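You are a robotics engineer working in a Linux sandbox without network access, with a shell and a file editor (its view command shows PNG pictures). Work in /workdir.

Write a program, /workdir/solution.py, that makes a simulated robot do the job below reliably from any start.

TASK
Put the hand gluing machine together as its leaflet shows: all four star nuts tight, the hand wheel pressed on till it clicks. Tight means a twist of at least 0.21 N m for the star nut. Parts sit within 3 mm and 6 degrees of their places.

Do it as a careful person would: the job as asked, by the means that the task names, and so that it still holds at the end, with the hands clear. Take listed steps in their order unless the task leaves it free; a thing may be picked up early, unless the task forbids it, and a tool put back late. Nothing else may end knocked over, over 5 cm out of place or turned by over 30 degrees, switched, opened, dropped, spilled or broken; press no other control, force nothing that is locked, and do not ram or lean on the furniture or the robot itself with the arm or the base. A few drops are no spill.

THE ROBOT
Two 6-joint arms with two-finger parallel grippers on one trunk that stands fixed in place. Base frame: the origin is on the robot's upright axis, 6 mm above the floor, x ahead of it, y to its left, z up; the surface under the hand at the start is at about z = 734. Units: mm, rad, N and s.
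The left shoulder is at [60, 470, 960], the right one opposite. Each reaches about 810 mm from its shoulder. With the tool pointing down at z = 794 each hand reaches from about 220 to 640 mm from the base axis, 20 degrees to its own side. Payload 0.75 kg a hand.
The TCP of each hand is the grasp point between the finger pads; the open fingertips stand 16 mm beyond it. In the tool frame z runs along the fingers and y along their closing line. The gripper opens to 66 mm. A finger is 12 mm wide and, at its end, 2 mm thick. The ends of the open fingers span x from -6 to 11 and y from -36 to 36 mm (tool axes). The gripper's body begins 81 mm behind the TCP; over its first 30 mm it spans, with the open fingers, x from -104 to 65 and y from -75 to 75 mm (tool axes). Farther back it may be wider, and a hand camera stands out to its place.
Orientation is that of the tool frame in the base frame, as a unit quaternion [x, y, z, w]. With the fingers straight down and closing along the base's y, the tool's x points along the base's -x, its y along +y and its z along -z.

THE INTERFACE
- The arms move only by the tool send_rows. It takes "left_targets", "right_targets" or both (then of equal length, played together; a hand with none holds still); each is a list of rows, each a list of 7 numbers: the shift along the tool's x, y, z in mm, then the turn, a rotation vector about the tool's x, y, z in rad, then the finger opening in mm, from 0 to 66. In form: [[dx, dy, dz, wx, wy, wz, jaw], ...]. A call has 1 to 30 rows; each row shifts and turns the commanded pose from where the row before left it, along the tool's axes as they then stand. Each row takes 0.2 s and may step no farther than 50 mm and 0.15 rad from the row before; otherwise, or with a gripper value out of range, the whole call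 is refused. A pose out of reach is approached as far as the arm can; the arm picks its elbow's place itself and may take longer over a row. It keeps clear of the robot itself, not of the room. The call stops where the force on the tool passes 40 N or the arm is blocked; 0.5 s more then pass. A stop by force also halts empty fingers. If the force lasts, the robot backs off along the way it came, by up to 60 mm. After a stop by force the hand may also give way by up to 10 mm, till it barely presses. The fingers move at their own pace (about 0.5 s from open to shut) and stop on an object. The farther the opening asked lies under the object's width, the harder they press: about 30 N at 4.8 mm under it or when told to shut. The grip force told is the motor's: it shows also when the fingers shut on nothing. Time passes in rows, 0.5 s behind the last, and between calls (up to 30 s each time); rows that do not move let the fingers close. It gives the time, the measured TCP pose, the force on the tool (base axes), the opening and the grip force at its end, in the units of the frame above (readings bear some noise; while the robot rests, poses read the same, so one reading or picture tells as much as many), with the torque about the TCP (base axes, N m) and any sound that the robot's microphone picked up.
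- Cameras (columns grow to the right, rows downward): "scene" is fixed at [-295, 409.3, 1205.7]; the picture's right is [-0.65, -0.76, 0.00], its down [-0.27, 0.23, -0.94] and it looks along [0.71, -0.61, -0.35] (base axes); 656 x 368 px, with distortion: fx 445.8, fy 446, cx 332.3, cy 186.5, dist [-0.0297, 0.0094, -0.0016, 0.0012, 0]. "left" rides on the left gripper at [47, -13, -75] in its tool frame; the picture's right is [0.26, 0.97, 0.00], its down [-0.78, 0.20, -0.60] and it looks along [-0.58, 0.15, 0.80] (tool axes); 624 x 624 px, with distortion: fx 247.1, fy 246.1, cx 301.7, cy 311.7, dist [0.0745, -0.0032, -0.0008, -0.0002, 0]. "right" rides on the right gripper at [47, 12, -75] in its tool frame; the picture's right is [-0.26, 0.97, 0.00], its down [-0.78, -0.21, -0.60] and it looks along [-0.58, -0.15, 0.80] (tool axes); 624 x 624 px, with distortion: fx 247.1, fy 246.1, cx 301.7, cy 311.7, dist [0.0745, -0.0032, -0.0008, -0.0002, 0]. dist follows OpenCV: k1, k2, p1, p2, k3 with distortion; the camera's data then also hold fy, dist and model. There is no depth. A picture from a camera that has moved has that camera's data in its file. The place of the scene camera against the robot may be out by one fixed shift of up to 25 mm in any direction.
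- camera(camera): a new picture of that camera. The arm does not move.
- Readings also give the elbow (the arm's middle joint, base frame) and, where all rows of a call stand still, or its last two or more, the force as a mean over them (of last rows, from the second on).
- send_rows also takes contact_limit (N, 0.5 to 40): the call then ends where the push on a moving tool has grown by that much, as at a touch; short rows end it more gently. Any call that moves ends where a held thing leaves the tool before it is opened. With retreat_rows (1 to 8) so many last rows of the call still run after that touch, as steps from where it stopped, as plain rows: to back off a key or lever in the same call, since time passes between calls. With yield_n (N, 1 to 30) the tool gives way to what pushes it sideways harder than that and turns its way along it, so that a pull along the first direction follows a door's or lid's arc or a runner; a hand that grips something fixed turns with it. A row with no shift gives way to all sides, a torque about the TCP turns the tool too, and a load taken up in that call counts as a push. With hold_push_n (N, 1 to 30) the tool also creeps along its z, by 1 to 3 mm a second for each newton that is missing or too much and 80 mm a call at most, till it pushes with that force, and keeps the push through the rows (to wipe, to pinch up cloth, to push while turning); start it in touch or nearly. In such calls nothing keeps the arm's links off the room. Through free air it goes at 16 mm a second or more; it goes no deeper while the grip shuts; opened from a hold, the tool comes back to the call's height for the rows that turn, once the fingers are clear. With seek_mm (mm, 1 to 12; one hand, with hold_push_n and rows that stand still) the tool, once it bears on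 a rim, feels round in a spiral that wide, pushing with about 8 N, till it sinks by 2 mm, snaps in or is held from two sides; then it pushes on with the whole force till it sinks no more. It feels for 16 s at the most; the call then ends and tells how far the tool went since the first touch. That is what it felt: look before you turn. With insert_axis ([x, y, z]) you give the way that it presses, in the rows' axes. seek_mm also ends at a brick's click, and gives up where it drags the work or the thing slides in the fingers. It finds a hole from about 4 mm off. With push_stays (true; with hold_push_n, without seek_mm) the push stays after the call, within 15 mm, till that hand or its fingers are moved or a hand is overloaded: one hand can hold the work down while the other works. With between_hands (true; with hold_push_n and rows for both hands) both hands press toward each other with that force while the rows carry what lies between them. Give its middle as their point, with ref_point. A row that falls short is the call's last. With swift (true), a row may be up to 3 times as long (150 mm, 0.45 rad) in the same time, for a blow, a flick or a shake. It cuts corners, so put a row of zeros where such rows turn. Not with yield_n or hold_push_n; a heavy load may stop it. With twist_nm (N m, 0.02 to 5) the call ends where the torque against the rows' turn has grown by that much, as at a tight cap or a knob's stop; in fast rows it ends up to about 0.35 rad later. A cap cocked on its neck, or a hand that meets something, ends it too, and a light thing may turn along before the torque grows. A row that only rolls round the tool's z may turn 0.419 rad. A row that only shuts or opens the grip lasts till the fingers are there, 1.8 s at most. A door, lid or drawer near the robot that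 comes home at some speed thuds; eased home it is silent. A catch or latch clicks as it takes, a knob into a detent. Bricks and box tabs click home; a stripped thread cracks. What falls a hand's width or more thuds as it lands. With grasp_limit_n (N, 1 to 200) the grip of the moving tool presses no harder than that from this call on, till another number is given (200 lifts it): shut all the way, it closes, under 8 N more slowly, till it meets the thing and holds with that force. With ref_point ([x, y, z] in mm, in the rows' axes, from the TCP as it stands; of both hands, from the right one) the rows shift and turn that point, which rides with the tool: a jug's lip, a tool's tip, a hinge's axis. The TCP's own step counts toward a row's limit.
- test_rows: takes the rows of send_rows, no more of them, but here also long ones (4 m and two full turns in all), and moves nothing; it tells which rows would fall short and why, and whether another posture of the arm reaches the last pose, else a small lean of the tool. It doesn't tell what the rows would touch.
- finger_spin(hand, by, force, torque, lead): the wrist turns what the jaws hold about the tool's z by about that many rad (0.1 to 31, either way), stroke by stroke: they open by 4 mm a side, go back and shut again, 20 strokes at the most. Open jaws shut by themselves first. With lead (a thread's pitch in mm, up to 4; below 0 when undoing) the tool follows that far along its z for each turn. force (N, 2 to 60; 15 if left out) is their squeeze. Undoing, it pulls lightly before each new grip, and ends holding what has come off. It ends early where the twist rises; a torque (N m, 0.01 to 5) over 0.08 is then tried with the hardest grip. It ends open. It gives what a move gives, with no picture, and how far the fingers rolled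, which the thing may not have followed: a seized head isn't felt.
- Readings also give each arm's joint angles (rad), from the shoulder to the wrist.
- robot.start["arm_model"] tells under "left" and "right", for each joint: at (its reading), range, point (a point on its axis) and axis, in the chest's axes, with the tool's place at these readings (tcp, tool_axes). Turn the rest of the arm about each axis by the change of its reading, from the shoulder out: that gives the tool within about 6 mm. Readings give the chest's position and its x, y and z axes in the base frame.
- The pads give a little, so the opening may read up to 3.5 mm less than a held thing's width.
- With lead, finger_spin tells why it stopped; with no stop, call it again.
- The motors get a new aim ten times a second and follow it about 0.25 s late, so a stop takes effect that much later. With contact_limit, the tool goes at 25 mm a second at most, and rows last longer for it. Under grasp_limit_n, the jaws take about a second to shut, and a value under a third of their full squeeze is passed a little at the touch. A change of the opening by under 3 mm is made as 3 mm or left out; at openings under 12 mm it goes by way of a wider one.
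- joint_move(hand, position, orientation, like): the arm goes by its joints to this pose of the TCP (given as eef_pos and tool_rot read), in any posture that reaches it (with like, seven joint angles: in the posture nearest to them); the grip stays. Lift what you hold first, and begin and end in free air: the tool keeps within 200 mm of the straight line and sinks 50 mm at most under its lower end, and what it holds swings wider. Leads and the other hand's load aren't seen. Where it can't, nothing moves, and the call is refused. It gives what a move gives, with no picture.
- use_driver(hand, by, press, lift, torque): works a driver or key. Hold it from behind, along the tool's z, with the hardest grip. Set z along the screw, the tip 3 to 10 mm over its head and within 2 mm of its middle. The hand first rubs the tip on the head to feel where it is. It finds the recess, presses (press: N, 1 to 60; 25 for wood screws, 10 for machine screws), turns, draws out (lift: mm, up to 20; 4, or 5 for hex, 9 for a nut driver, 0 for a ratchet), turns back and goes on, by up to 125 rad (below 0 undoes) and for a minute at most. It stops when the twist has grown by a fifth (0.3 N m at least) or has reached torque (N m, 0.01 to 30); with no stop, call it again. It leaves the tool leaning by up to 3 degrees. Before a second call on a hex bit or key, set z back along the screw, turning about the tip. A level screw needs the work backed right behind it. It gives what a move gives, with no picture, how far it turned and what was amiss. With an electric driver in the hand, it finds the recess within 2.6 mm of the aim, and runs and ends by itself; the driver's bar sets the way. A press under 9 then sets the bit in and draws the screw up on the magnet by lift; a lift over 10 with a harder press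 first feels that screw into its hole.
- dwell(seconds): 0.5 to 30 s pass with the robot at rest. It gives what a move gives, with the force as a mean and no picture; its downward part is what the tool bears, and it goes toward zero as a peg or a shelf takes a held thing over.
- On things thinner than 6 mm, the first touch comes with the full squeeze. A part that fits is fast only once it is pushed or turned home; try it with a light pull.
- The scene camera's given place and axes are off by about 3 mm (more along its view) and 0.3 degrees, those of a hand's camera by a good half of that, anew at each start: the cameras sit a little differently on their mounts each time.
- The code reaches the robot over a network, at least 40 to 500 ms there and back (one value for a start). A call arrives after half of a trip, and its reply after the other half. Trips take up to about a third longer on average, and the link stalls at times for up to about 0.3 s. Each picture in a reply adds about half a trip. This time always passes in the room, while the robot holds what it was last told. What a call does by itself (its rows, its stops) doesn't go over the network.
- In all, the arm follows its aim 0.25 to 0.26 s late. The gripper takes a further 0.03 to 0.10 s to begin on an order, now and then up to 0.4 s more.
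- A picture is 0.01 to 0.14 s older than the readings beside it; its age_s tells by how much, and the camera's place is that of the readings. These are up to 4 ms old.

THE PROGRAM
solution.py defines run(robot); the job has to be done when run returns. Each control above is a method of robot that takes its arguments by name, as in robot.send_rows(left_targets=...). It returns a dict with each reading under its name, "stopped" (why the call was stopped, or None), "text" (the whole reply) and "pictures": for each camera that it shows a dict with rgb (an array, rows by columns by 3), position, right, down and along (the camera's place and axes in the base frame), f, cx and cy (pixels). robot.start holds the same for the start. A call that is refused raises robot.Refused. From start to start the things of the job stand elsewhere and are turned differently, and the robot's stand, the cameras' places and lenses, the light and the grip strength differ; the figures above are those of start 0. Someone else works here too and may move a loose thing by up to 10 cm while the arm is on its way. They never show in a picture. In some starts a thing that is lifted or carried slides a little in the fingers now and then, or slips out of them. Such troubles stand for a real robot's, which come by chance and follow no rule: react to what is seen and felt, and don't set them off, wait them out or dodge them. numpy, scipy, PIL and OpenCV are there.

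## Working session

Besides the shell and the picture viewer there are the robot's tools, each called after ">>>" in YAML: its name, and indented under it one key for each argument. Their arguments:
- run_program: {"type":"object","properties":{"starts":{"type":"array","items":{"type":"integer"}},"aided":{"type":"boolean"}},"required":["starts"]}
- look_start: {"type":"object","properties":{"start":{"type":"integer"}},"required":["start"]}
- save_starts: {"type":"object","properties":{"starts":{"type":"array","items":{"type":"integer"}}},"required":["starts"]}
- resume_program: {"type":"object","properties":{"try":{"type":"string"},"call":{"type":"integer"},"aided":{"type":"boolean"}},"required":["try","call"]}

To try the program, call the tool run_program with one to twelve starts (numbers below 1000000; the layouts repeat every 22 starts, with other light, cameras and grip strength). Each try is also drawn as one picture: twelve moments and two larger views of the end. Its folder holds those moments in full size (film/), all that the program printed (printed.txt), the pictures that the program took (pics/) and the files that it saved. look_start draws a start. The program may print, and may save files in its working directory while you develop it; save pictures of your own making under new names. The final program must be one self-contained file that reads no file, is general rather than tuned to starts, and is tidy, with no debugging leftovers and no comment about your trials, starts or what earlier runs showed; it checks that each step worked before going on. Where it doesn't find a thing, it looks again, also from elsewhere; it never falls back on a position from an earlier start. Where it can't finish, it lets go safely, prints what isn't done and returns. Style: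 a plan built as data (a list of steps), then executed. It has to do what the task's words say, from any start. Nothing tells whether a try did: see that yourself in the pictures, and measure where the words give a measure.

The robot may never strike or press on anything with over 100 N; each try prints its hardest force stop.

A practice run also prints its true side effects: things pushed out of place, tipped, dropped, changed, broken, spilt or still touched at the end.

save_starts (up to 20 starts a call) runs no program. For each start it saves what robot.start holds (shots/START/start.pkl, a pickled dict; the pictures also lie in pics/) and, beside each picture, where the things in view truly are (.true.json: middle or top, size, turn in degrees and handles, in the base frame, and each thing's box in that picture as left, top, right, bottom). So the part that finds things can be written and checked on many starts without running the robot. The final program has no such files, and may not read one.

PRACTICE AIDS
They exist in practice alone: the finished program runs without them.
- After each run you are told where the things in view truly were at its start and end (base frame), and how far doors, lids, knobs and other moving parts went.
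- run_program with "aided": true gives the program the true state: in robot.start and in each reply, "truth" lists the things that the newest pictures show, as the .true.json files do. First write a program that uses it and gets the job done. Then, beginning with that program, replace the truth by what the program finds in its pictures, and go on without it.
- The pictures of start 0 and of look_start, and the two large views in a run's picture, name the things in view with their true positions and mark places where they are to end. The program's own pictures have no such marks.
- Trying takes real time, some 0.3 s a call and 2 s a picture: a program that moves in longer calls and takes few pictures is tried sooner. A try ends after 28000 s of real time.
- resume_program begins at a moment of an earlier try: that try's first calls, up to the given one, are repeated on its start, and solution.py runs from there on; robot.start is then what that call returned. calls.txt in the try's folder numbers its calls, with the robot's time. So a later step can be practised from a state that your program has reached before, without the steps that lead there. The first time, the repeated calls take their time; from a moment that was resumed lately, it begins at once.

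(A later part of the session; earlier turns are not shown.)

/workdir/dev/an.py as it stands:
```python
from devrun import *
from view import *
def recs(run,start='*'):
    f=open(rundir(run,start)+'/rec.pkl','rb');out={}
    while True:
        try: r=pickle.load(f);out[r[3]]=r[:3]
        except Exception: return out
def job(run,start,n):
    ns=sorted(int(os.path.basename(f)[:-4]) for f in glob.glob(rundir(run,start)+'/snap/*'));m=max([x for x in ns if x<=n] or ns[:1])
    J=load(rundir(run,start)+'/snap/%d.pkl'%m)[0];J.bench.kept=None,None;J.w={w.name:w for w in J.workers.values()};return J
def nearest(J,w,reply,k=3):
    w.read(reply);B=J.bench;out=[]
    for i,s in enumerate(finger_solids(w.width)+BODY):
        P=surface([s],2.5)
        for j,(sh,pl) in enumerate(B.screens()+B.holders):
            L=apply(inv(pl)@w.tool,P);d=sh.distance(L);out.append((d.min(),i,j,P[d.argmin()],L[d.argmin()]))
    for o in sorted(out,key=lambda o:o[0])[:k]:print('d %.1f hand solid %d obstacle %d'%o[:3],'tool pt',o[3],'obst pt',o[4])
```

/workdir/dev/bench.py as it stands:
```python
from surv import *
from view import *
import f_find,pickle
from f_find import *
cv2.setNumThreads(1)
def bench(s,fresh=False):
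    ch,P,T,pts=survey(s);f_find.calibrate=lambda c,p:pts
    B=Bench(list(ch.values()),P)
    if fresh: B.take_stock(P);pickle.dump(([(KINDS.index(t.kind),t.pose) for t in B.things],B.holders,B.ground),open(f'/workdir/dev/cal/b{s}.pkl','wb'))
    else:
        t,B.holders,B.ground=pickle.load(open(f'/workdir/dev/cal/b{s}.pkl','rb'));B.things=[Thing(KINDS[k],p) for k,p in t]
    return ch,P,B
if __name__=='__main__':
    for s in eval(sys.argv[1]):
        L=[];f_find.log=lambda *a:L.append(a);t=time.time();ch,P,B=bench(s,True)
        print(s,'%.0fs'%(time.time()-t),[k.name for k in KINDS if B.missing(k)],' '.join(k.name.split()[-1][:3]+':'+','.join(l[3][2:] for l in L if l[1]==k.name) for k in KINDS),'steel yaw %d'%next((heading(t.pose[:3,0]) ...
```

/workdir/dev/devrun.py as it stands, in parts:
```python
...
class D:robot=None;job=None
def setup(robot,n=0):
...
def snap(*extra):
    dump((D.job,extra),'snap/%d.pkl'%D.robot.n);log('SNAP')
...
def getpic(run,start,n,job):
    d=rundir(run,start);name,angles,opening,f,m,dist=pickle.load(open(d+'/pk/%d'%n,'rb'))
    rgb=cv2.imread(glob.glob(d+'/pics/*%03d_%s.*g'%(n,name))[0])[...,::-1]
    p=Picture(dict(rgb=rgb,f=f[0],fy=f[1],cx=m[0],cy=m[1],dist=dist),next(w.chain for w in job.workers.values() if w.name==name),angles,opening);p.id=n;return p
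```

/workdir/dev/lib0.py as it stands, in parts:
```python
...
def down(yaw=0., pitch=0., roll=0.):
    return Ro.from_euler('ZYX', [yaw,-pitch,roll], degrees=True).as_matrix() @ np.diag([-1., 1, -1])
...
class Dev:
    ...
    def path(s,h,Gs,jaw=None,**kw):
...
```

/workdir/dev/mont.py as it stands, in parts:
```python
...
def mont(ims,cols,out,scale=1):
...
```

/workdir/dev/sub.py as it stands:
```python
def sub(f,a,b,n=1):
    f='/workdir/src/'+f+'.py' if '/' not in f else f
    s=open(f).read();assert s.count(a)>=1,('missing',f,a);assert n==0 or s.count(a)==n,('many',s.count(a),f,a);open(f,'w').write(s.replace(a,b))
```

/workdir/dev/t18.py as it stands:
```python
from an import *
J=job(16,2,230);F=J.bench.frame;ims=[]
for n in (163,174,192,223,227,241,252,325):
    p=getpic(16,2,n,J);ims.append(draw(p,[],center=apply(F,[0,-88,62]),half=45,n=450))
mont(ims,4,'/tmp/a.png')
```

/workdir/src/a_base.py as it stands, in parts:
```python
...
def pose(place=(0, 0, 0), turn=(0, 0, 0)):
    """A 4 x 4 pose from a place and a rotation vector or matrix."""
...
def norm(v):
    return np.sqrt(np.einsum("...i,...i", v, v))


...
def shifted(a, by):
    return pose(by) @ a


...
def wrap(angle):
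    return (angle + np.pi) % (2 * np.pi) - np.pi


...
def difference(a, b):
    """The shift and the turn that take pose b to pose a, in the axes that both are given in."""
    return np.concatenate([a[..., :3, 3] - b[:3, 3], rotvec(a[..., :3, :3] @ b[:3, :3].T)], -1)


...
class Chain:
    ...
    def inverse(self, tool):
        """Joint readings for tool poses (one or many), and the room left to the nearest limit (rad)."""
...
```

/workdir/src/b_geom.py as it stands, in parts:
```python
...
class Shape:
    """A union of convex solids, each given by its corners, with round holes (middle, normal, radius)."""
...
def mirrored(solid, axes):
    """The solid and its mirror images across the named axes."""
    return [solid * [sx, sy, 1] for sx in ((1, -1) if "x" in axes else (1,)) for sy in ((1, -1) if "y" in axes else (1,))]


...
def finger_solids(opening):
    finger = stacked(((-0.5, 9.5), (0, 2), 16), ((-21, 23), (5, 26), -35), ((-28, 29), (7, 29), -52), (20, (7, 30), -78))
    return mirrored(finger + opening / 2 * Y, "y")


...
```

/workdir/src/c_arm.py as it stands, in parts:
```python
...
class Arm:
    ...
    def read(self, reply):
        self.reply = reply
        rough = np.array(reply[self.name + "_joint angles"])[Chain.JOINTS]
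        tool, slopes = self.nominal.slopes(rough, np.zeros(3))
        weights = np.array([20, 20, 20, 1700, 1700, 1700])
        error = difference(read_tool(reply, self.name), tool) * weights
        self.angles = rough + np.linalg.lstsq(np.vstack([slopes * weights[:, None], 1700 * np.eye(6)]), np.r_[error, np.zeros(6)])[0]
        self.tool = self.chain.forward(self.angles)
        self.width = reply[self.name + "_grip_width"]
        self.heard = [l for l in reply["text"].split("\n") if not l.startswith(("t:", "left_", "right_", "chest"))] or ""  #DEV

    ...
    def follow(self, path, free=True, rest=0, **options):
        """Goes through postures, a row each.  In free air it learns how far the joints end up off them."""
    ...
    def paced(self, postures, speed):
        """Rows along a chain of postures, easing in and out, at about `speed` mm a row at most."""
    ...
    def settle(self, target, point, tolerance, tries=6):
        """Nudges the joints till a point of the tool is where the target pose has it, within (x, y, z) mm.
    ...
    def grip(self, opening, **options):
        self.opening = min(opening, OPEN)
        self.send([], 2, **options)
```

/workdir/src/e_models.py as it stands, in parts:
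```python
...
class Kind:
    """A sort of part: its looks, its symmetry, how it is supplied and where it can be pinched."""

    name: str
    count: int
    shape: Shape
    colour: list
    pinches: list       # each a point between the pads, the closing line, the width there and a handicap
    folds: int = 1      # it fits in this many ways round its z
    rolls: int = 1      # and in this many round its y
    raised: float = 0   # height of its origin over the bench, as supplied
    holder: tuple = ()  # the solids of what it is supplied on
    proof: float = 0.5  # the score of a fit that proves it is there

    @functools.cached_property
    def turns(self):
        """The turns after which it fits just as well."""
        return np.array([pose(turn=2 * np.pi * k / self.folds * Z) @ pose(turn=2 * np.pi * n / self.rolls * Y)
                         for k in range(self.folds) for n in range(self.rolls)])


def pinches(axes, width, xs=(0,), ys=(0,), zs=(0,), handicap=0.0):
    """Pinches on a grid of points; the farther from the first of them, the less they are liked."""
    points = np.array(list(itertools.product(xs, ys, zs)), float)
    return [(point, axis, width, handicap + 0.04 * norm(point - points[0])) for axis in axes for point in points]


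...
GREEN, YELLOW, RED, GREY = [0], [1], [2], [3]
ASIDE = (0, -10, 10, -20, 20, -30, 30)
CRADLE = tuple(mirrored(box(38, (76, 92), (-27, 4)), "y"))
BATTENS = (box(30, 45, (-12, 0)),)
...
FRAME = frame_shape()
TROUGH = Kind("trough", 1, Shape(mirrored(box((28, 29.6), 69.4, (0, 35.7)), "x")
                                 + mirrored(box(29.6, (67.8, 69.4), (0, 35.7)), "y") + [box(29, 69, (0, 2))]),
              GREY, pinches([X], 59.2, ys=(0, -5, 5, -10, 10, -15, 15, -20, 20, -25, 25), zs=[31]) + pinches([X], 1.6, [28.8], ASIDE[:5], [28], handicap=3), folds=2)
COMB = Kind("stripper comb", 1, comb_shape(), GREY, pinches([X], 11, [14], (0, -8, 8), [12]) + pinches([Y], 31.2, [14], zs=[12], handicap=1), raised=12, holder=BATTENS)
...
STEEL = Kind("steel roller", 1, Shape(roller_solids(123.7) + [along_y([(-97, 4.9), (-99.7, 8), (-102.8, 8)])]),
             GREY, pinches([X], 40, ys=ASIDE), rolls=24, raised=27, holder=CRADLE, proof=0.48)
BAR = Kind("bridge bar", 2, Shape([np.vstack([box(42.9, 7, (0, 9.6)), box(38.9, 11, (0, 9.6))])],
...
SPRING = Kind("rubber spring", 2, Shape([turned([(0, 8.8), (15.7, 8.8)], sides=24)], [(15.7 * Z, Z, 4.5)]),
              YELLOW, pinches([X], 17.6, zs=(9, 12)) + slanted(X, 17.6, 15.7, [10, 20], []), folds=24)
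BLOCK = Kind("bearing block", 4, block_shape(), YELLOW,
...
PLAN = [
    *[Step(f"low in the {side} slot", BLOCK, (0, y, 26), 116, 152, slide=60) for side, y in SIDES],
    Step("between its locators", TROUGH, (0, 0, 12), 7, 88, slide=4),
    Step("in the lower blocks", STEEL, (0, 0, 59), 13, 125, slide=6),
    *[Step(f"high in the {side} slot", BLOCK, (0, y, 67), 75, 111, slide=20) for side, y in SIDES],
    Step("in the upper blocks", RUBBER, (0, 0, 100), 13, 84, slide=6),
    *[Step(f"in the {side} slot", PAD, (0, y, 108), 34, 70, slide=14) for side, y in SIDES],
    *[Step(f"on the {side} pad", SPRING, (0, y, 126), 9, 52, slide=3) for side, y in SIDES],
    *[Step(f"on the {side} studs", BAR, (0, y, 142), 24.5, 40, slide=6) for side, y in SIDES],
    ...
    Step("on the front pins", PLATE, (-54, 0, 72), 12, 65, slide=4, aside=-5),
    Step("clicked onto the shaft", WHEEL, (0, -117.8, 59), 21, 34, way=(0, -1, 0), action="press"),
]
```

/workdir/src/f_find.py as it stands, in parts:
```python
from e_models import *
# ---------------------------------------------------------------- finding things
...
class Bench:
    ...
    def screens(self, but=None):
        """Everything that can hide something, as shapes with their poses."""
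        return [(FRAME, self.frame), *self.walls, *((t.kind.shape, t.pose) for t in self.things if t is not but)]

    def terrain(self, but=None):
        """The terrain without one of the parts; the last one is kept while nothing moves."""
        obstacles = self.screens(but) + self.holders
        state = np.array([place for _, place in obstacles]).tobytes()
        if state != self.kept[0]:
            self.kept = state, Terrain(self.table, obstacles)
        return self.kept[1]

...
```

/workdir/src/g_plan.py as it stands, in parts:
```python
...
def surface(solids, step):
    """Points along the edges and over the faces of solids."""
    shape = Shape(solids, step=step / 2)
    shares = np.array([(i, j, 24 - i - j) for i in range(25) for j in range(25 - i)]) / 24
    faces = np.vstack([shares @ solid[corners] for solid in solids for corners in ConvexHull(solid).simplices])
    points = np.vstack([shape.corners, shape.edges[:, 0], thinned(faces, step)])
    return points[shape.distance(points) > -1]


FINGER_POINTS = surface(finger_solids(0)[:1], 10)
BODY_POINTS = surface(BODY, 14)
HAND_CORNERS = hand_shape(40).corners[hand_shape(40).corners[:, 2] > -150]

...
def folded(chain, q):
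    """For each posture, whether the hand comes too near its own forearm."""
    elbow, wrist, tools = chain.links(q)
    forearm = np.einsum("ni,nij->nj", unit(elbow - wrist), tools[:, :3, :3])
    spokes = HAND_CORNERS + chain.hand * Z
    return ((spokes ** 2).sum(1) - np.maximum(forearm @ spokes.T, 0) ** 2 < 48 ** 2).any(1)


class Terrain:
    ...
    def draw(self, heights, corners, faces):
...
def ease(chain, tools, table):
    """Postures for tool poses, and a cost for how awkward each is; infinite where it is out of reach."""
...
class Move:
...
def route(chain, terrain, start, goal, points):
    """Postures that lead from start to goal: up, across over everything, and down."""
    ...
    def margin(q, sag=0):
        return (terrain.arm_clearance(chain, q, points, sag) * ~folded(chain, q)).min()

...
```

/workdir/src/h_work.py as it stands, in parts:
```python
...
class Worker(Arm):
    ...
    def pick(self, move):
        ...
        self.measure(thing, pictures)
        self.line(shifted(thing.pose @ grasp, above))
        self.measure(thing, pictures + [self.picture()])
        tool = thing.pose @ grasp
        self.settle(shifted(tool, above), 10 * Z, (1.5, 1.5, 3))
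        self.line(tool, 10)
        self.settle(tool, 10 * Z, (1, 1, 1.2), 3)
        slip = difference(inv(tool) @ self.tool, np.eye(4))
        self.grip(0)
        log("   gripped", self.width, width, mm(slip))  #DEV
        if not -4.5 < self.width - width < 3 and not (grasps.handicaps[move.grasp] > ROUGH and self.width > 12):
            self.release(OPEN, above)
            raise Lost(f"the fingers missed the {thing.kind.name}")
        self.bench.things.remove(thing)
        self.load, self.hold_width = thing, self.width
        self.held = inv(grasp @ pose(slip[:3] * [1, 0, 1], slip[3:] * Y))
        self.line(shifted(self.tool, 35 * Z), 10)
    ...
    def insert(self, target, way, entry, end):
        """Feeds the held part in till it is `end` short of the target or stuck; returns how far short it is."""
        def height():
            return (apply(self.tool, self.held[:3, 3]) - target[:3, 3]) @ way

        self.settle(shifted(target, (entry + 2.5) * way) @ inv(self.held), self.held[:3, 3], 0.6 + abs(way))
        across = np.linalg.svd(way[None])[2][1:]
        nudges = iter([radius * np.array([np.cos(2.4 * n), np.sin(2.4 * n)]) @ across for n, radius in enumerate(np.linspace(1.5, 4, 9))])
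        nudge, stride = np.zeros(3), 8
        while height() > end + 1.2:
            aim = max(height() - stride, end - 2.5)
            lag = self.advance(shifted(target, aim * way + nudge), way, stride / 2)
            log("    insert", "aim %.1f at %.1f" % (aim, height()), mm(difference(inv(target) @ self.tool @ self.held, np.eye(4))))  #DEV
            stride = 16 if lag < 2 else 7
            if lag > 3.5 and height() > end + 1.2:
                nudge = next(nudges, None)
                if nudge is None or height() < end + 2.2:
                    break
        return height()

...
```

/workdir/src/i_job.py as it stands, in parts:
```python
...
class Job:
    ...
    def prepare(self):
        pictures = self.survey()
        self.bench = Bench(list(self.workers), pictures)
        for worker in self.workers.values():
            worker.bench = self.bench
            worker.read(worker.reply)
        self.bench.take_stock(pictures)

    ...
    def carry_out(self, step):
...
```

View /tmp/a.png

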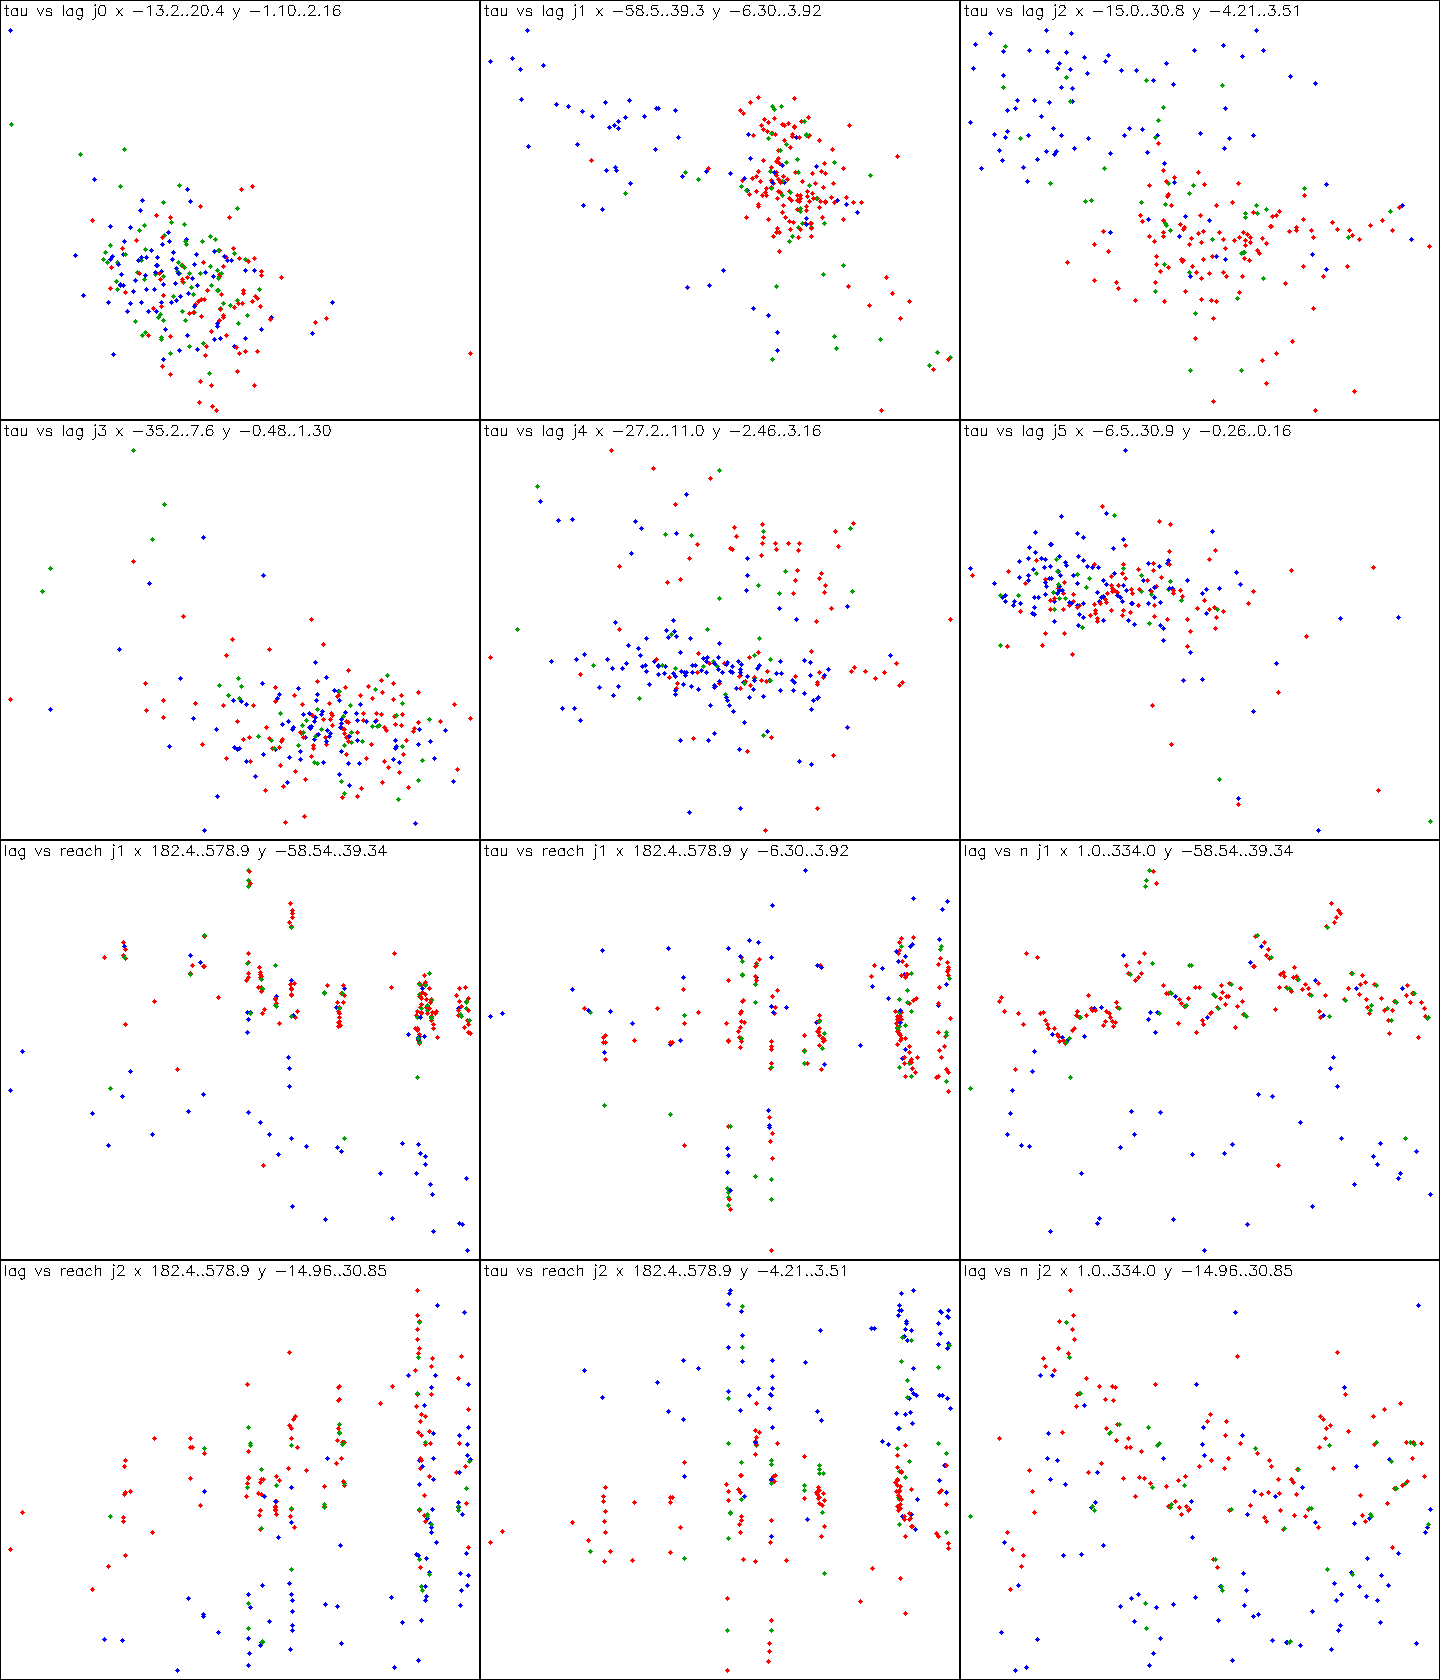

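```bash
cd /workdir/dev && python - <<'E'
from sub import sub
sub('./devrun.py',"""    rgb=cv2.imread(glob.glob(d+'/pics/*%03d_%s.*g'%(n,name))[0])[...,::-1]
""","""    ids=sorted(int(f) for f in os.listdir(d+'/pk'));fs=sorted(glob.glob(d+'/pics/*.png'),key=lambda f:int(os.path.basename(f).split('_')[0]))
    rgb=cv2.imread(fs[ids.index(n)-len(ids)])[...,::-1]
""")
E
rm /tmp/a.png; python t18.py; sed -n '160,165p' ../runs/016_start2/calls.txt
```

```text
160 291.3 s send_rows
161 293.4 s send_rows
162 295.0 s send_rows
163 295.1 s camera
164 302.3 s send_rows
165 307.0 s send_rows
```

View /tmp/a.png

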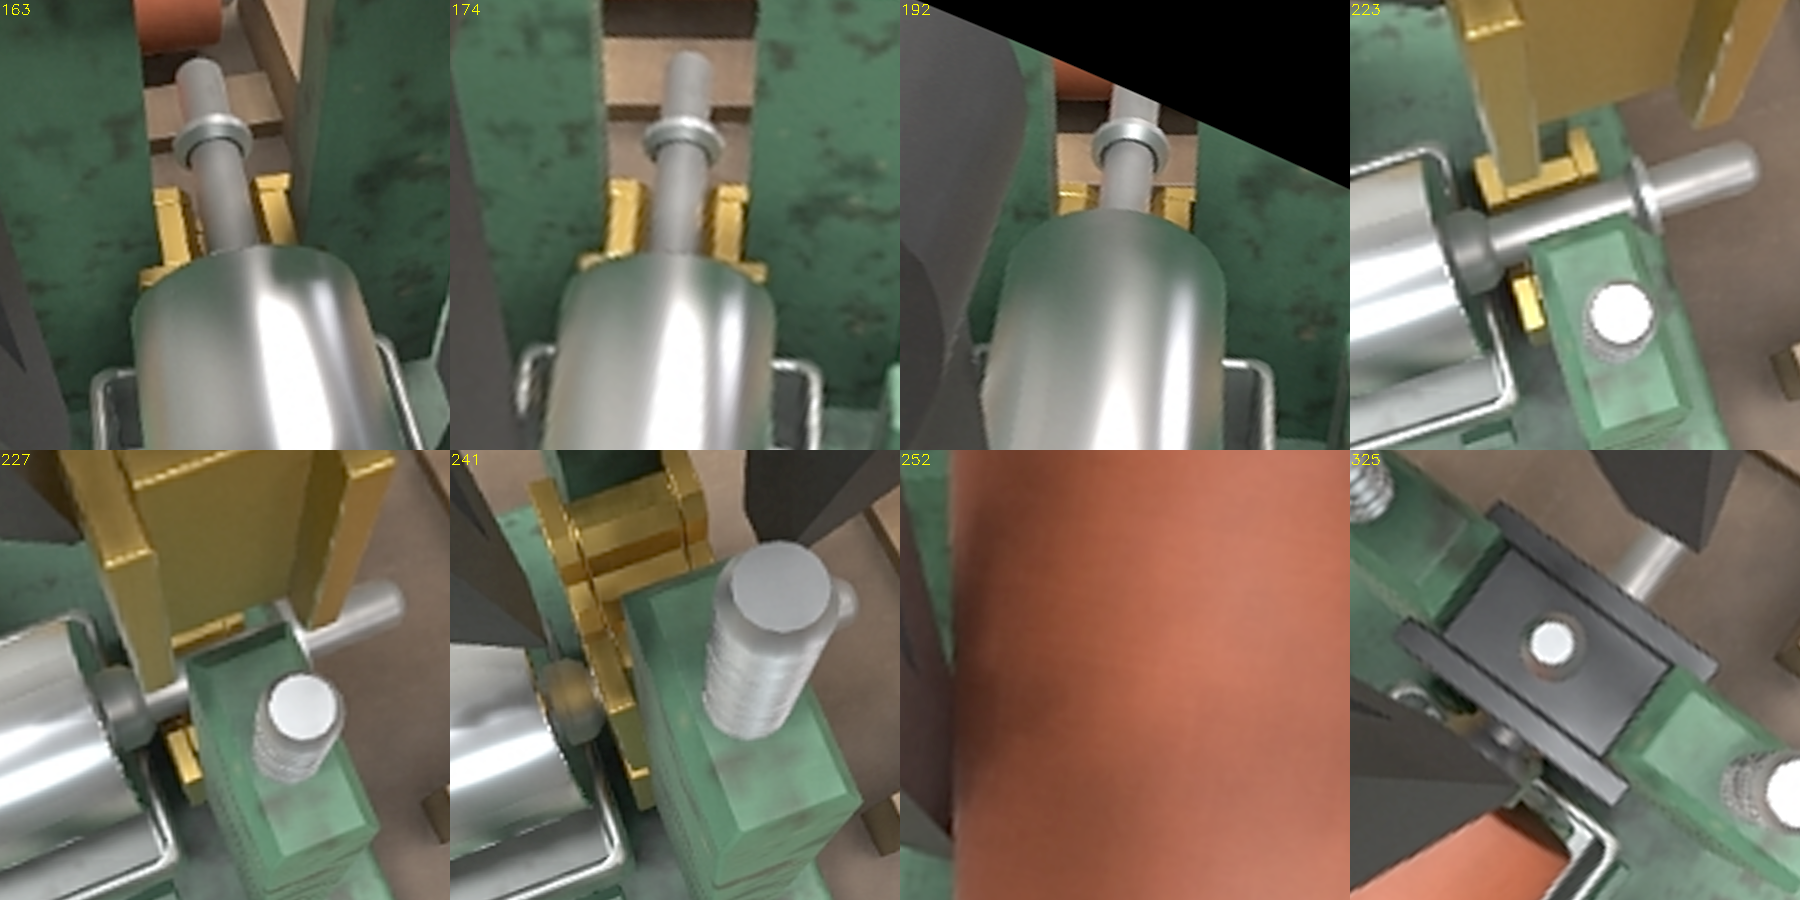

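```bash
cd /workdir/dev && cat >> an.py <<'E'
def inframe(run,start,ns,J):
    "pictures whose poses are given in the machine frame's axes"
    P=[]
    for n in ns:
        p=getpic(run,start,n,J);F,sc=fit(FRAME,J.bench.frame,[p],np.array([3,3,3,.005,.005,.005]),screens=J.bench.screens()[1:])
        p.pose=inv(F)@p.pose;p.tool=inv(F)@p.tool;p.eye=p.pose[:3,3];P.append(p)
    return P
E
cat > t18.py <<'E'
from an import *
J=job(16,2,230);P=inframe(16,2,(140,151,174,178,192,223,227),J);I=np.eye(4);sl=np.array([3,3,3,.05,.05,.05])
T,sc=fit(TROUGH.shape,pose((0,2,11)),P[:1]+P[2:],sl,screens=[(FRAME,I)]);print('trough',mm(difference(T,I)),sc)
S,sc=fit(STEEL.shape,pose((0,0,63),-.05*X),P[2:],sl,screens=[(FRAME,I)]);print('steel',mm(difference(S,I)),sc)
mont([draw(p,[(TROUGH.shape,T)]+[(STEEL.shape,S)]*(p.id>160),center=[0,y,50],half=45,n=600,screens=[(FRAME,I)]) for p,y in((P[0],66),(P[0],-66),(P[2],66),(P[4],66),(P[5],-80),(P[6],-80))],3,'/tmp/a.png')
E
rm /tmp/a.png; python t18.py
```

```text
trough [ 0.1  2.6 10.9  0.3  0.5 -0.4] 0.6277114440284371
steel [ 0.3 -0.5 64.  -3.3 -0.1 -0.1] 0.5759013164486517
```

View /tmp/a.png

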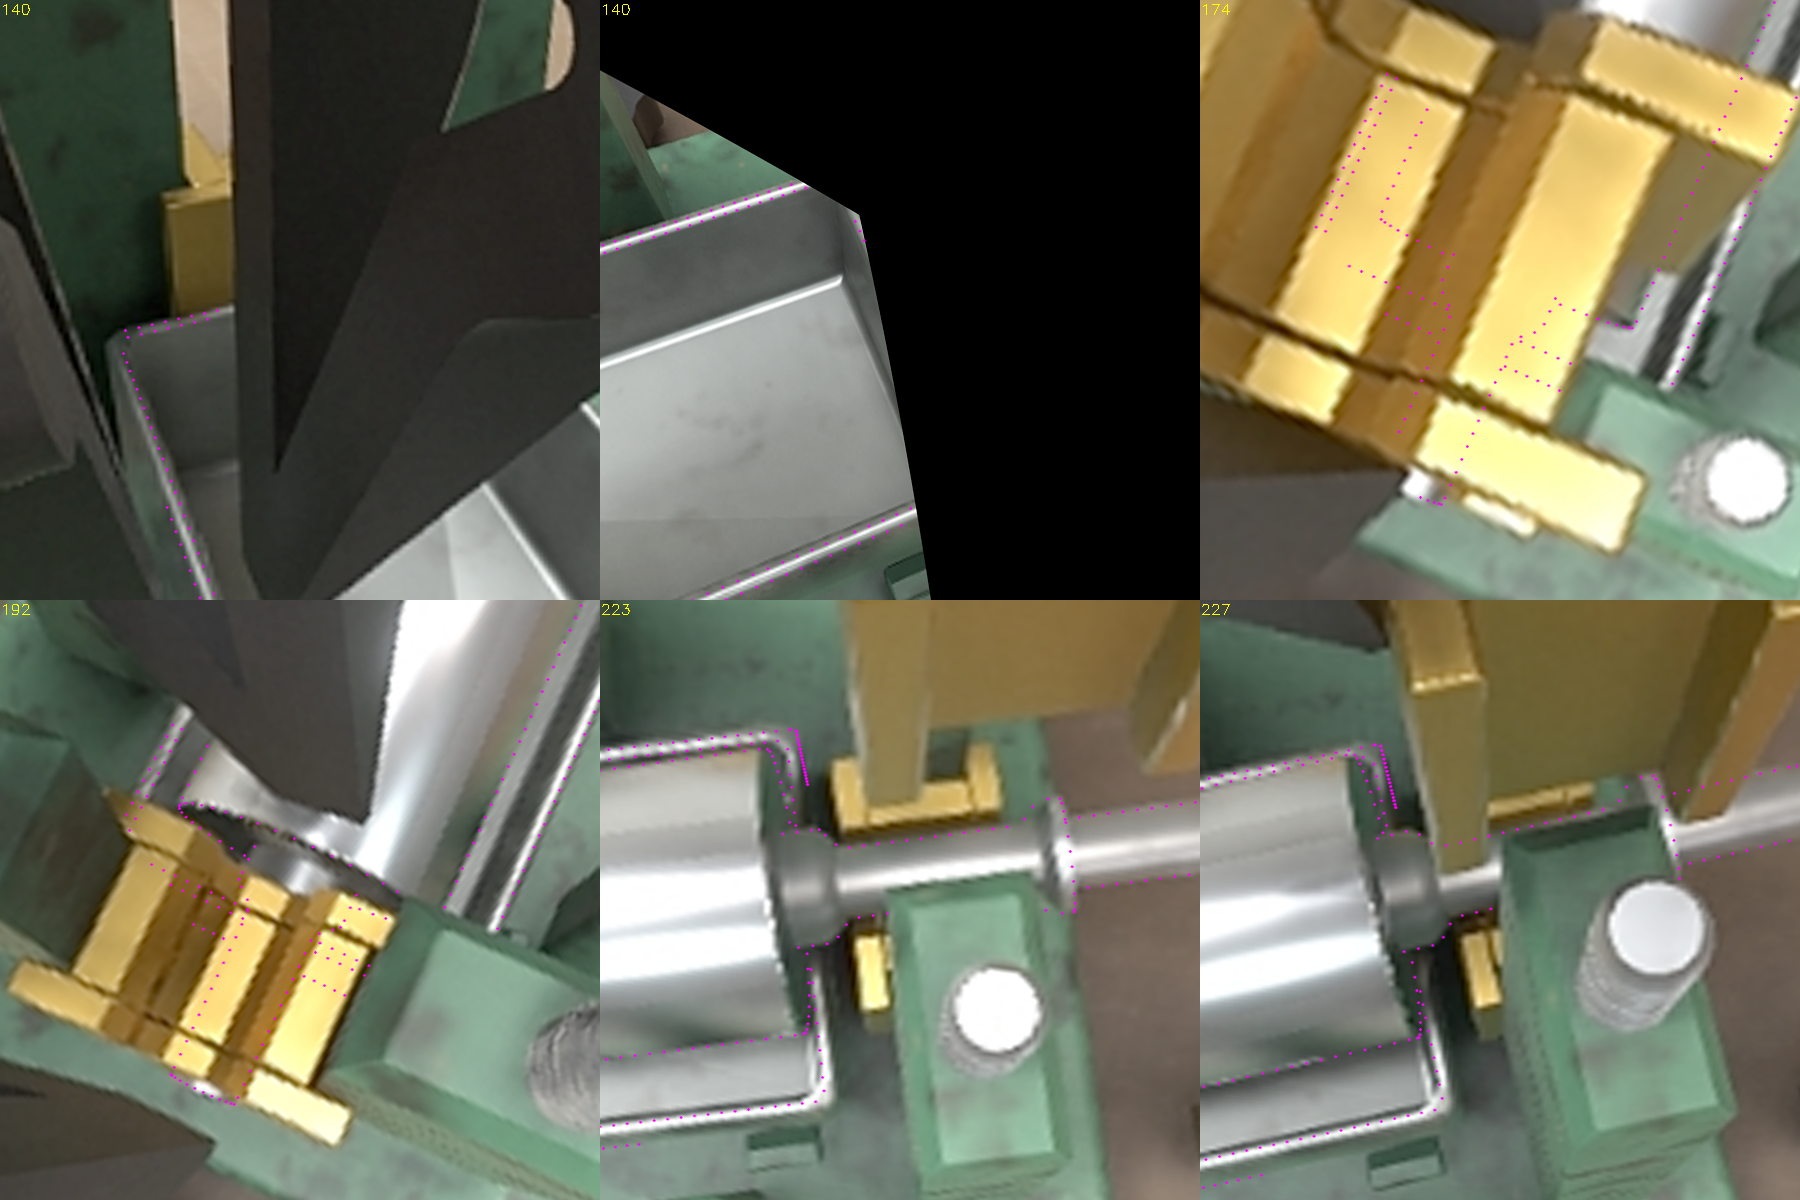

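```bash
cd /workdir/dev && python - <<'E'
from sub import sub
sub('g_plan','''FINGER_POINTS = surface(finger_solids(0)[:1], 10)
BODY_POINTS = surface(BODY, 14)
''','''FINGER_POINTS = surface(finger_solids(0)[:1], 8)
BODY_POINTS = np.vstack([surface(BODY, 16), [point for point in surface(BODY, 7) if point[2] > -112]])
''')
sub('g_plan','shape = Shape(solids, step=step / 2)','shape = Shape(solids, step=0.7 * step)')
sub('e_models','''mirrored(box((28, 29.6), 69.4, (0, 35.7)), "x")''','''mirrored(box((27.4, 29.8), 69.7, (0, 35.7)), "x")''')
sub('e_models','''mirrored(box(29.6, (67.8, 69.4), (0, 35.7)), "y")''','''mirrored(box(29.8, (67.3, 69.7), (0, 35.7)), "y")''')
sub('e_models','''pinches([X], 59.2, ys=(0, -5, 5, -10, 10, -15, 15, -20, 20, -25, 25), zs=[31]) + pinches([X], 1.6, [28.8], ASIDE[:5], [28], handicap=3), folds=2)''',
'''pinches([X], 59.6, ys=FINELY, zs=[31]) + pinches([X], 2.6, [28.5], FINELY, (28, 30), handicap=0.5), folds=2)''')
sub('e_models','''ASIDE = (0, -10, 10, -20, 20, -30, 30)
''','''ASIDE, FINELY = (sorted(range(-30, 31, step), key=abs) for step in (10, 5))
''')
sub('e_models','GREY, pinches([X], 40, ys=ASIDE), rolls=24','GREY, pinches([X], 40, ys=FINELY), rolls=24')
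sub('e_models','''    proof: float = 0.5  # the score of a fit that proves it is there
''','''    proof: float = 0.5  # the score of a fit that proves it is there
    shut: float = 0     # the opening to ask for when holding it
''')
sub('e_models','[10, 20], []), folds=24)','[10, 20], []), folds=24, shut=15)')
for a,b in(('(0, y, 26), 116','(0, y, 25.2), 117'),('(0, 0, 12), 7','(0, 0, 11), 8'),('(0, 0, 59), 13','(0, 0, 58.2), 13'),('(0, y, 67), 75','(0, y, 66.2), 76'),('(0, 0, 100)','(0, 0, 99.2)'),('(0, y, 108), 34','(0, y, 107), 35'),('(0, y, 126)','(0, y, 125)'),('-117.8, 59)','-117.8, 58.2)')):sub('e_models',a,b)
sub('c_arm','("t:", "left_", "right_", "chest")','("t:", "left_", "right_", "chest", "left joints", "right joints")')
sub('h_work','self.grip(0)','self.grip(thing.kind.shut)')
sub('h_work','''self.settle(shifted(target, (entry + 2.5) * way) @ inv(self.held), self.held[:3, 3], 0.6 + abs(way))''',
'''poised = shifted(target, np.clip(height(), entry + 2, entry + 5) * way)
        self.settle(poised @ inv(self.held), self.held[:3, 3], 0.6 + 1.4 * abs(way))''')
sub('./t16.py','''except Trouble:o+='!route\'''','''except Trouble:
                o+='!route';f=sys.exc_info()[2].tb_next.tb_frame.f_locals
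                if len(sys.argv)>2:print(st.kind.name,f['start'],f['goal'],[[int(x[1]) for x in f['ladder'](f[k])] for k in('start','goal')],[f['margin'](f[k][None]) for k in('start','goal')],folded(c,np.array([f['start'],f['goal']])))''')
sub('./t16.py','''    for st in PLAN:
''','''    for st in PLAN:
        if not any(t.kind is st.kind and not t.fitted for t in B.things):continue
''')
E
export OMP_NUM_THREADS=1; python -c "
import sys;sys.path[:0]=['../src']
from g_plan import *;print(len(FINGER_POINTS),len(BODY_POINTS))"; (python t16.py "(2,6,8,12,11)" v > /tmp/o1 2>&1 & python t16.py "(1,3,5,15,21)" v > /tmp/o2 2>&1; wait; cat /tmp/o1 /tmp/o2)
```

```text
388 1706
2 17s(3) blo:2rv50 blo:4rv60 tro:3r rol:5rv6 blo:3rv10 blo:4r>1rv10 rol:0r pad:3rv14 pad:4rv14 spr:1r spr:2r bar:3r bar:6l>2r nut:1r nut:1r nut:1r nut:2r com:2r pla:3r whe:2r
stripper comb [-0.   0.4  1.9  0.   0.7 -0.3] [ 0.6  0.9  0.6  0.1  1.5 -1. ] [[0, 20, 20, 20, 20, 20, 20, 20, 20], [5]] [np.float64(20.0), np.float64(5.0)] [False False]
6 11s(3) blo:5lv50 blo:4l>2rv50 tro:3r rol:3r blo:5lv10 blo:3l>1rv10 rol:0r pad:6lv14 pad:X spr:4l spr:2l>1r bar:4l bar:4l>2r nut:5r nut:4r nut:1r nut:2r com:4r!route pla:3r whe:2r
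8 11s(4) blo:3rv50 blo:3rv60 tro:3r rol:4rv6 blo:5l>1rv10 blo:5r>1rv10 rol:0r pad:3rv14 pad:9rv14 spr:2r spr:4r bar:3l>2r bar:3l>2r nut:1r nut:1r nut:2r nut:2r com:2r pla:3r whe:2r
stripper comb [ 0.2  0.5  1.7 -0.2  1.   1.8] [ 0.7  0.9  0.7 -0.1  1.4  0.5] [[0, 20, 20, 20, 20, 20, 20, 20, 20], [5]] [np.float64(20.0), np.float64(5.0)] [False False]
12 14s(4) blo:4lv60 blo:3l>2rv50 tro:3r rol:3r blo:3l>2rv10 blo:4l>1rv10 rol:0r pad:3rv14 pad:4l>3rv14 spr:2r spr:3r bar:3l bar:2l>2r nut:5r nut:2r nut:2r nut:3l>1r com:8rv4!route pla:5r whe:2r
bearing block [ 1.1  0.5  1.8 -0.9  0.8 -1.2] [0.2 0.6 1.3 0.3 2.  0.3] [[0, 5, 8, 13, 13, 20, 20, 20, 20], [8]] [np.float64(5.0), np.float64(8.0)] [False False]
bridge bar [0.7 1.  0.8 0.5 0.9 2.2] [0.6 0.8 0.9 0.4 1.9 0.6] [[0, 13, 13, 20, 20, 20, 20, 20, 20], [0, 0, 0, 0, 0, 0, 0, 0, 0]] [np.float64(20.0), np.float64(0.0)] [False  True]
11 9s(3) blo:2rv50 blo:3rv50 tro:4r rol:3r blo:2rv10 blo:6rv10!route rol:0r pad:3rv14 pad:4rv14 spr:2r spr:3r bar:3r!route bar:3l>2r nut:1r nut:1r nut:2r nut:2r com:2r pla:3r whe:2r
trough [ 0.9  0.5  1.7  0.4  0.8 -1.2] [ 0.7  0.9  0.7  0.3  1.3 -1.1] [[0, 0, 20, 20, 20, 20, 20, 20, 20], [5]] [np.float64(20.0), np.float64(5.0)] [False False]
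feed plate [ 0.9  0.6  1.6 -0.2  1.5 -0.4] [ 1.1  0.9  0.8 -0.5  1.3 -1.8] [[0, 20, 20, 20, 20, 20, 20], [5]] [np.float64(20.0), np.float64(5.0)] [False False]
1 17s(4) blo:4lv60 blo:4l>3rv60 tro:3r!route rol:8rv6 blo:3lv10 blo:4l>2rv10 rol:1r pad:4lv14 pad:3l>3rv14 spr:3r spr:X bar:3l bar:2l>1r nut:7l nut:5l nut:4r nut:2r com:X pla:4l!route whe:2r
trough [ 0.8  0.2  2.2  0.4  0.5 -1.1] [ 0.8  0.7  1.2 -0.3  1.6  2.5] [[0, 0, 20, 20, 20, 20, 20, 20, 20], [5, 5, 5]] [np.float64(20.0), np.float64(5.0)] [False False]
stripper comb [-0.1  0.4  1.9 -0.1  0.9 -0.1] [ 0.6  0.8  0.9 -0.1  1.5 -0.8] [[0, 20, 20, 20, 20, 20, 20, 20, 20], [5, 5]] [np.float64(20.0), np.float64(5.0)] [False False]
feed plate [ 0.9  0.8  1.3 -0.2  1.5 -0.6] [ 1.2  0.9  0.7 -0.3  1.2 -2.1] [[0, 20, 20, 20, 20, 20], [5]] [np.float64(20.0), np.float64(5.0)] [False False]
3 14s(4) blo:4lv30 blo:5l>2rv50 tro:3r!route rol:4rv6 blo:4lv10 blo:5l>1rv10 rol:0r pad:3l>3rv14 pad:16l>3rv14 spr:5l spr:4l>1r bar:3l>2r bar:3l>2r nut:4r nut:3r nut:3r nut:21r>1r com:2r!route pla:4l!route whe:2r
5 12s(4) blo:3rv50 blo:4rv50 tro:3r rol:3r blo:5l>2rv10 blo:6l>2rv10 rol:0r pad:3rv14 pad:5r>3rv14 spr:2r spr:4r bar:3l>2r bar:6r nut:1r nut:1r nut:1r nut:1r com:2r pla:3r whe:2r
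star nut [ 0.3  0.4  1.4 -0.   1.3  1.9] [ 0.3  1.   0.8 -0.   1.5  0.2] [[13, 20, 20, 20, 20, 20, 20], [0]] [np.float64(20.0), np.float64(5.0)] [False False]
15 9s(3) blo:5rv50 blo:7rv60 tro:3r rol:4rv6 blo:5rv10 blo:X rol:0r pad:5r>3rv14 pad:X spr:1r spr:1r bar:4l>2r bar:4l>2r nut:1r nut:1r nut:1r nut:3r!route com:2r pla:3r whe:2r
bearing block [ 0.6  0.3  1.6 -0.2  1.   0.5] [0.5 1.  0.7 0.  1.4 0.6] [[20, 20, 20, 20, 20, 20, 20, 20, 20], [0]] [np.float64(20.0), np.float64(5.0)] [False False]
21 9s(3) blo:2rv50 blo:3rv50 tro:3r rol:5rv6 blo:2rv10 blo:5rv10!route rol:0r pad:4rv14 pad:5rv14 spr:3r spr:4r bar:7l>2r bar:X nut:1r nut:1r nut:1r nut:1r com:3r pla:3r whe:2r
```

```bash
cd /workdir/dev && python - <<'E'
from sub import sub
sub('g_plan','''    longest = max(norm(reach) - 3, 0.95 * (chain.upper + chain.fore))''','''    longest = max(norm(reach), 0.972 * (chain.upper + chain.fore))''')
sub('g_plan','''    return np.clip(q + wrap(high - q), chain''','''    high[4] = min(high[4], max(q[4], 1.9))
    return np.clip(q + wrap(high - q), chain''')
sub('g_plan','min(margin(q[None]), 5)','min(margin(q[None]) - 1, 3)')
sub('g_plan','return up + via + down[::-1]','return up + via + down[-1:], down[::-1]')
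sub('g_plan','"""Postures that lead from start to goal: up, across over everything, and down."""','"""Two chains of postures from start to goal: one up and across over everything, and one down."""')
sub('g_plan','''        lifted, room = chain.inverse(shifted(tools, lift))
        cost[(room < 0) | (abs(lifted - q).max(1) > 1.2)] = np.inf
''','''        lifted, strain = ease(chain, shifted(tools, lift), terrain.table)
        cost = np.where(abs(lifted - q).max(1) < 1.2, 0.7 * cost + 0.3 * strain, np.inf)
''')
sub('h_work','''            self.follow(self.paced(route(self.chain, self.bench.terrain(), self.goal, goal, points), 38), rest=1)
''','''            across, down = route(self.chain, self.bench.terrain(), self.goal, goal, points)
            self.follow(self.paced(across, 38), rest=1)
            if len(down) > 1:
                self.follow(self.paced(down, 22), rest=1)
''')
E
export OMP_NUM_THREADS=1; (python t16.py "(6,12,11)" v > /tmp/o1 2>&1 & python t16.py "(1,3,15,21)" v > /tmp/o2 2>&1; wait; cat /tmp/o1 /tmp/o2)
cd ..; cat > solution.py <<'E'
import sys; sys.path[:0]=['/workdir/dev']
from devrun import *
def run(robot):
    D.job=J=Job(setup(robot));J.prepare()
    try:
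        for st in PLAN[:13]+PLAN[17:19]:
            snap(st);J.carry_out(st)
    except Trouble as e: print(e)
    snap()
E
```

```text
stripper comb [-0.   0.4  2.   0.1  0.6  2.9] [0.6 0.9 0.7 0.1 1.5 2.2] [[0, 20, 20, 20, 20, 20, 20, 20, 20], [5, 3]] [np.float64(20.0), np.float64(5.0)] [False False]
6 22s(5) blo:3l>3rv60 blo:5l>2rv50 tro:3r rol:3r blo:4l>2rv10 blo:4l>2rv10 rol:0r pad:6lv14 pad:X spr:3l>2r spr:2l>1r bar:4l bar:3l>2r nut:5r nut:4r nut:1r nut:2r com:4r!route pla:3r whe:2r
12 16s(5) blo:5lv30 blo:3l>2rv50 tro:3r rol:3r blo:4l>2rv10 blo:4l>1rv10 rol:0r pad:3rv14 pad:4l>3rv14 spr:2r spr:3r bar:4l bar:2l>2r nut:5r nut:3r nut:2r nut:3l>1r com:9rv4 pla:5r whe:2r
11 11s(3) blo:2rv50 blo:3rv50 tro:4r rol:3r blo:1rv10 blo:6rv10 rol:0r pad:3rv14 pad:4rv14 spr:2r spr:3r bar:3r bar:3l>2r nut:1r nut:1r nut:2r nut:2r com:2r pla:3r whe:2r
1 18s(4) blo:4lv40 blo:4l>3rv60 tro:3r rol:8rv6 blo:4lv10 blo:4l>2rv10 rol:1r pad:4lv14 pad:3l>3rv14 spr:4r spr:X bar:3l bar:2l>1r nut:7l nut:5l nut:4r nut:2r com:X pla:4l whe:2r
trough [ 0.8  0.2  2.2  0.4  0.5 -1.1] [ 0.8  0.7  1.2 -0.3  1.6  2.5] [[0, 0, 20, 20, 20, 20, 20, 20, 20], [5, 5, 5]] [np.float64(20.0), np.float64(5.0)] [False False]
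feed plate [ 0.9  0.8  1.3 -0.2  1.5 -0.6] [ 1.2  0.9  0.7 -0.3  1.2 -2.1] [[0, 20, 20, 20, 20, 20], [5, 5]] [np.float64(20.0), np.float64(5.0)] [False False]
3 17s(5) blo:5lv30 blo:5l>2rv50 tro:3r!route rol:4rv6 blo:4lv10 blo:4l>1rv10 rol:0r pad:3l>3rv14 pad:16l>3rv14 spr:3l>2r spr:4l>1r bar:3l>2r bar:3l>2r nut:4r nut:3r nut:3r nut:21r>1r com:2r pla:4l!route whe:2r
15 11s(3) blo:5rv50 blo:6rv60 tro:3r rol:4rv6 blo:5rv10 blo:X rol:0r pad:5r>3rv14 pad:X spr:1r spr:1r bar:4l>2r bar:4l>2r nut:1r nut:1r nut:1r nut:3r com:2r pla:3r whe:2r
21 11s(4) blo:2rv50 blo:3rv50 tro:3r rol:5rv6 blo:2rv10 blo:5rv10 rol:0r pad:4rv14 pad:5rv14 spr:3r spr:3r bar:7l>2r bar:X nut:1r nut:1r nut:1r nut:1r com:3r pla:3r whe:2r
```

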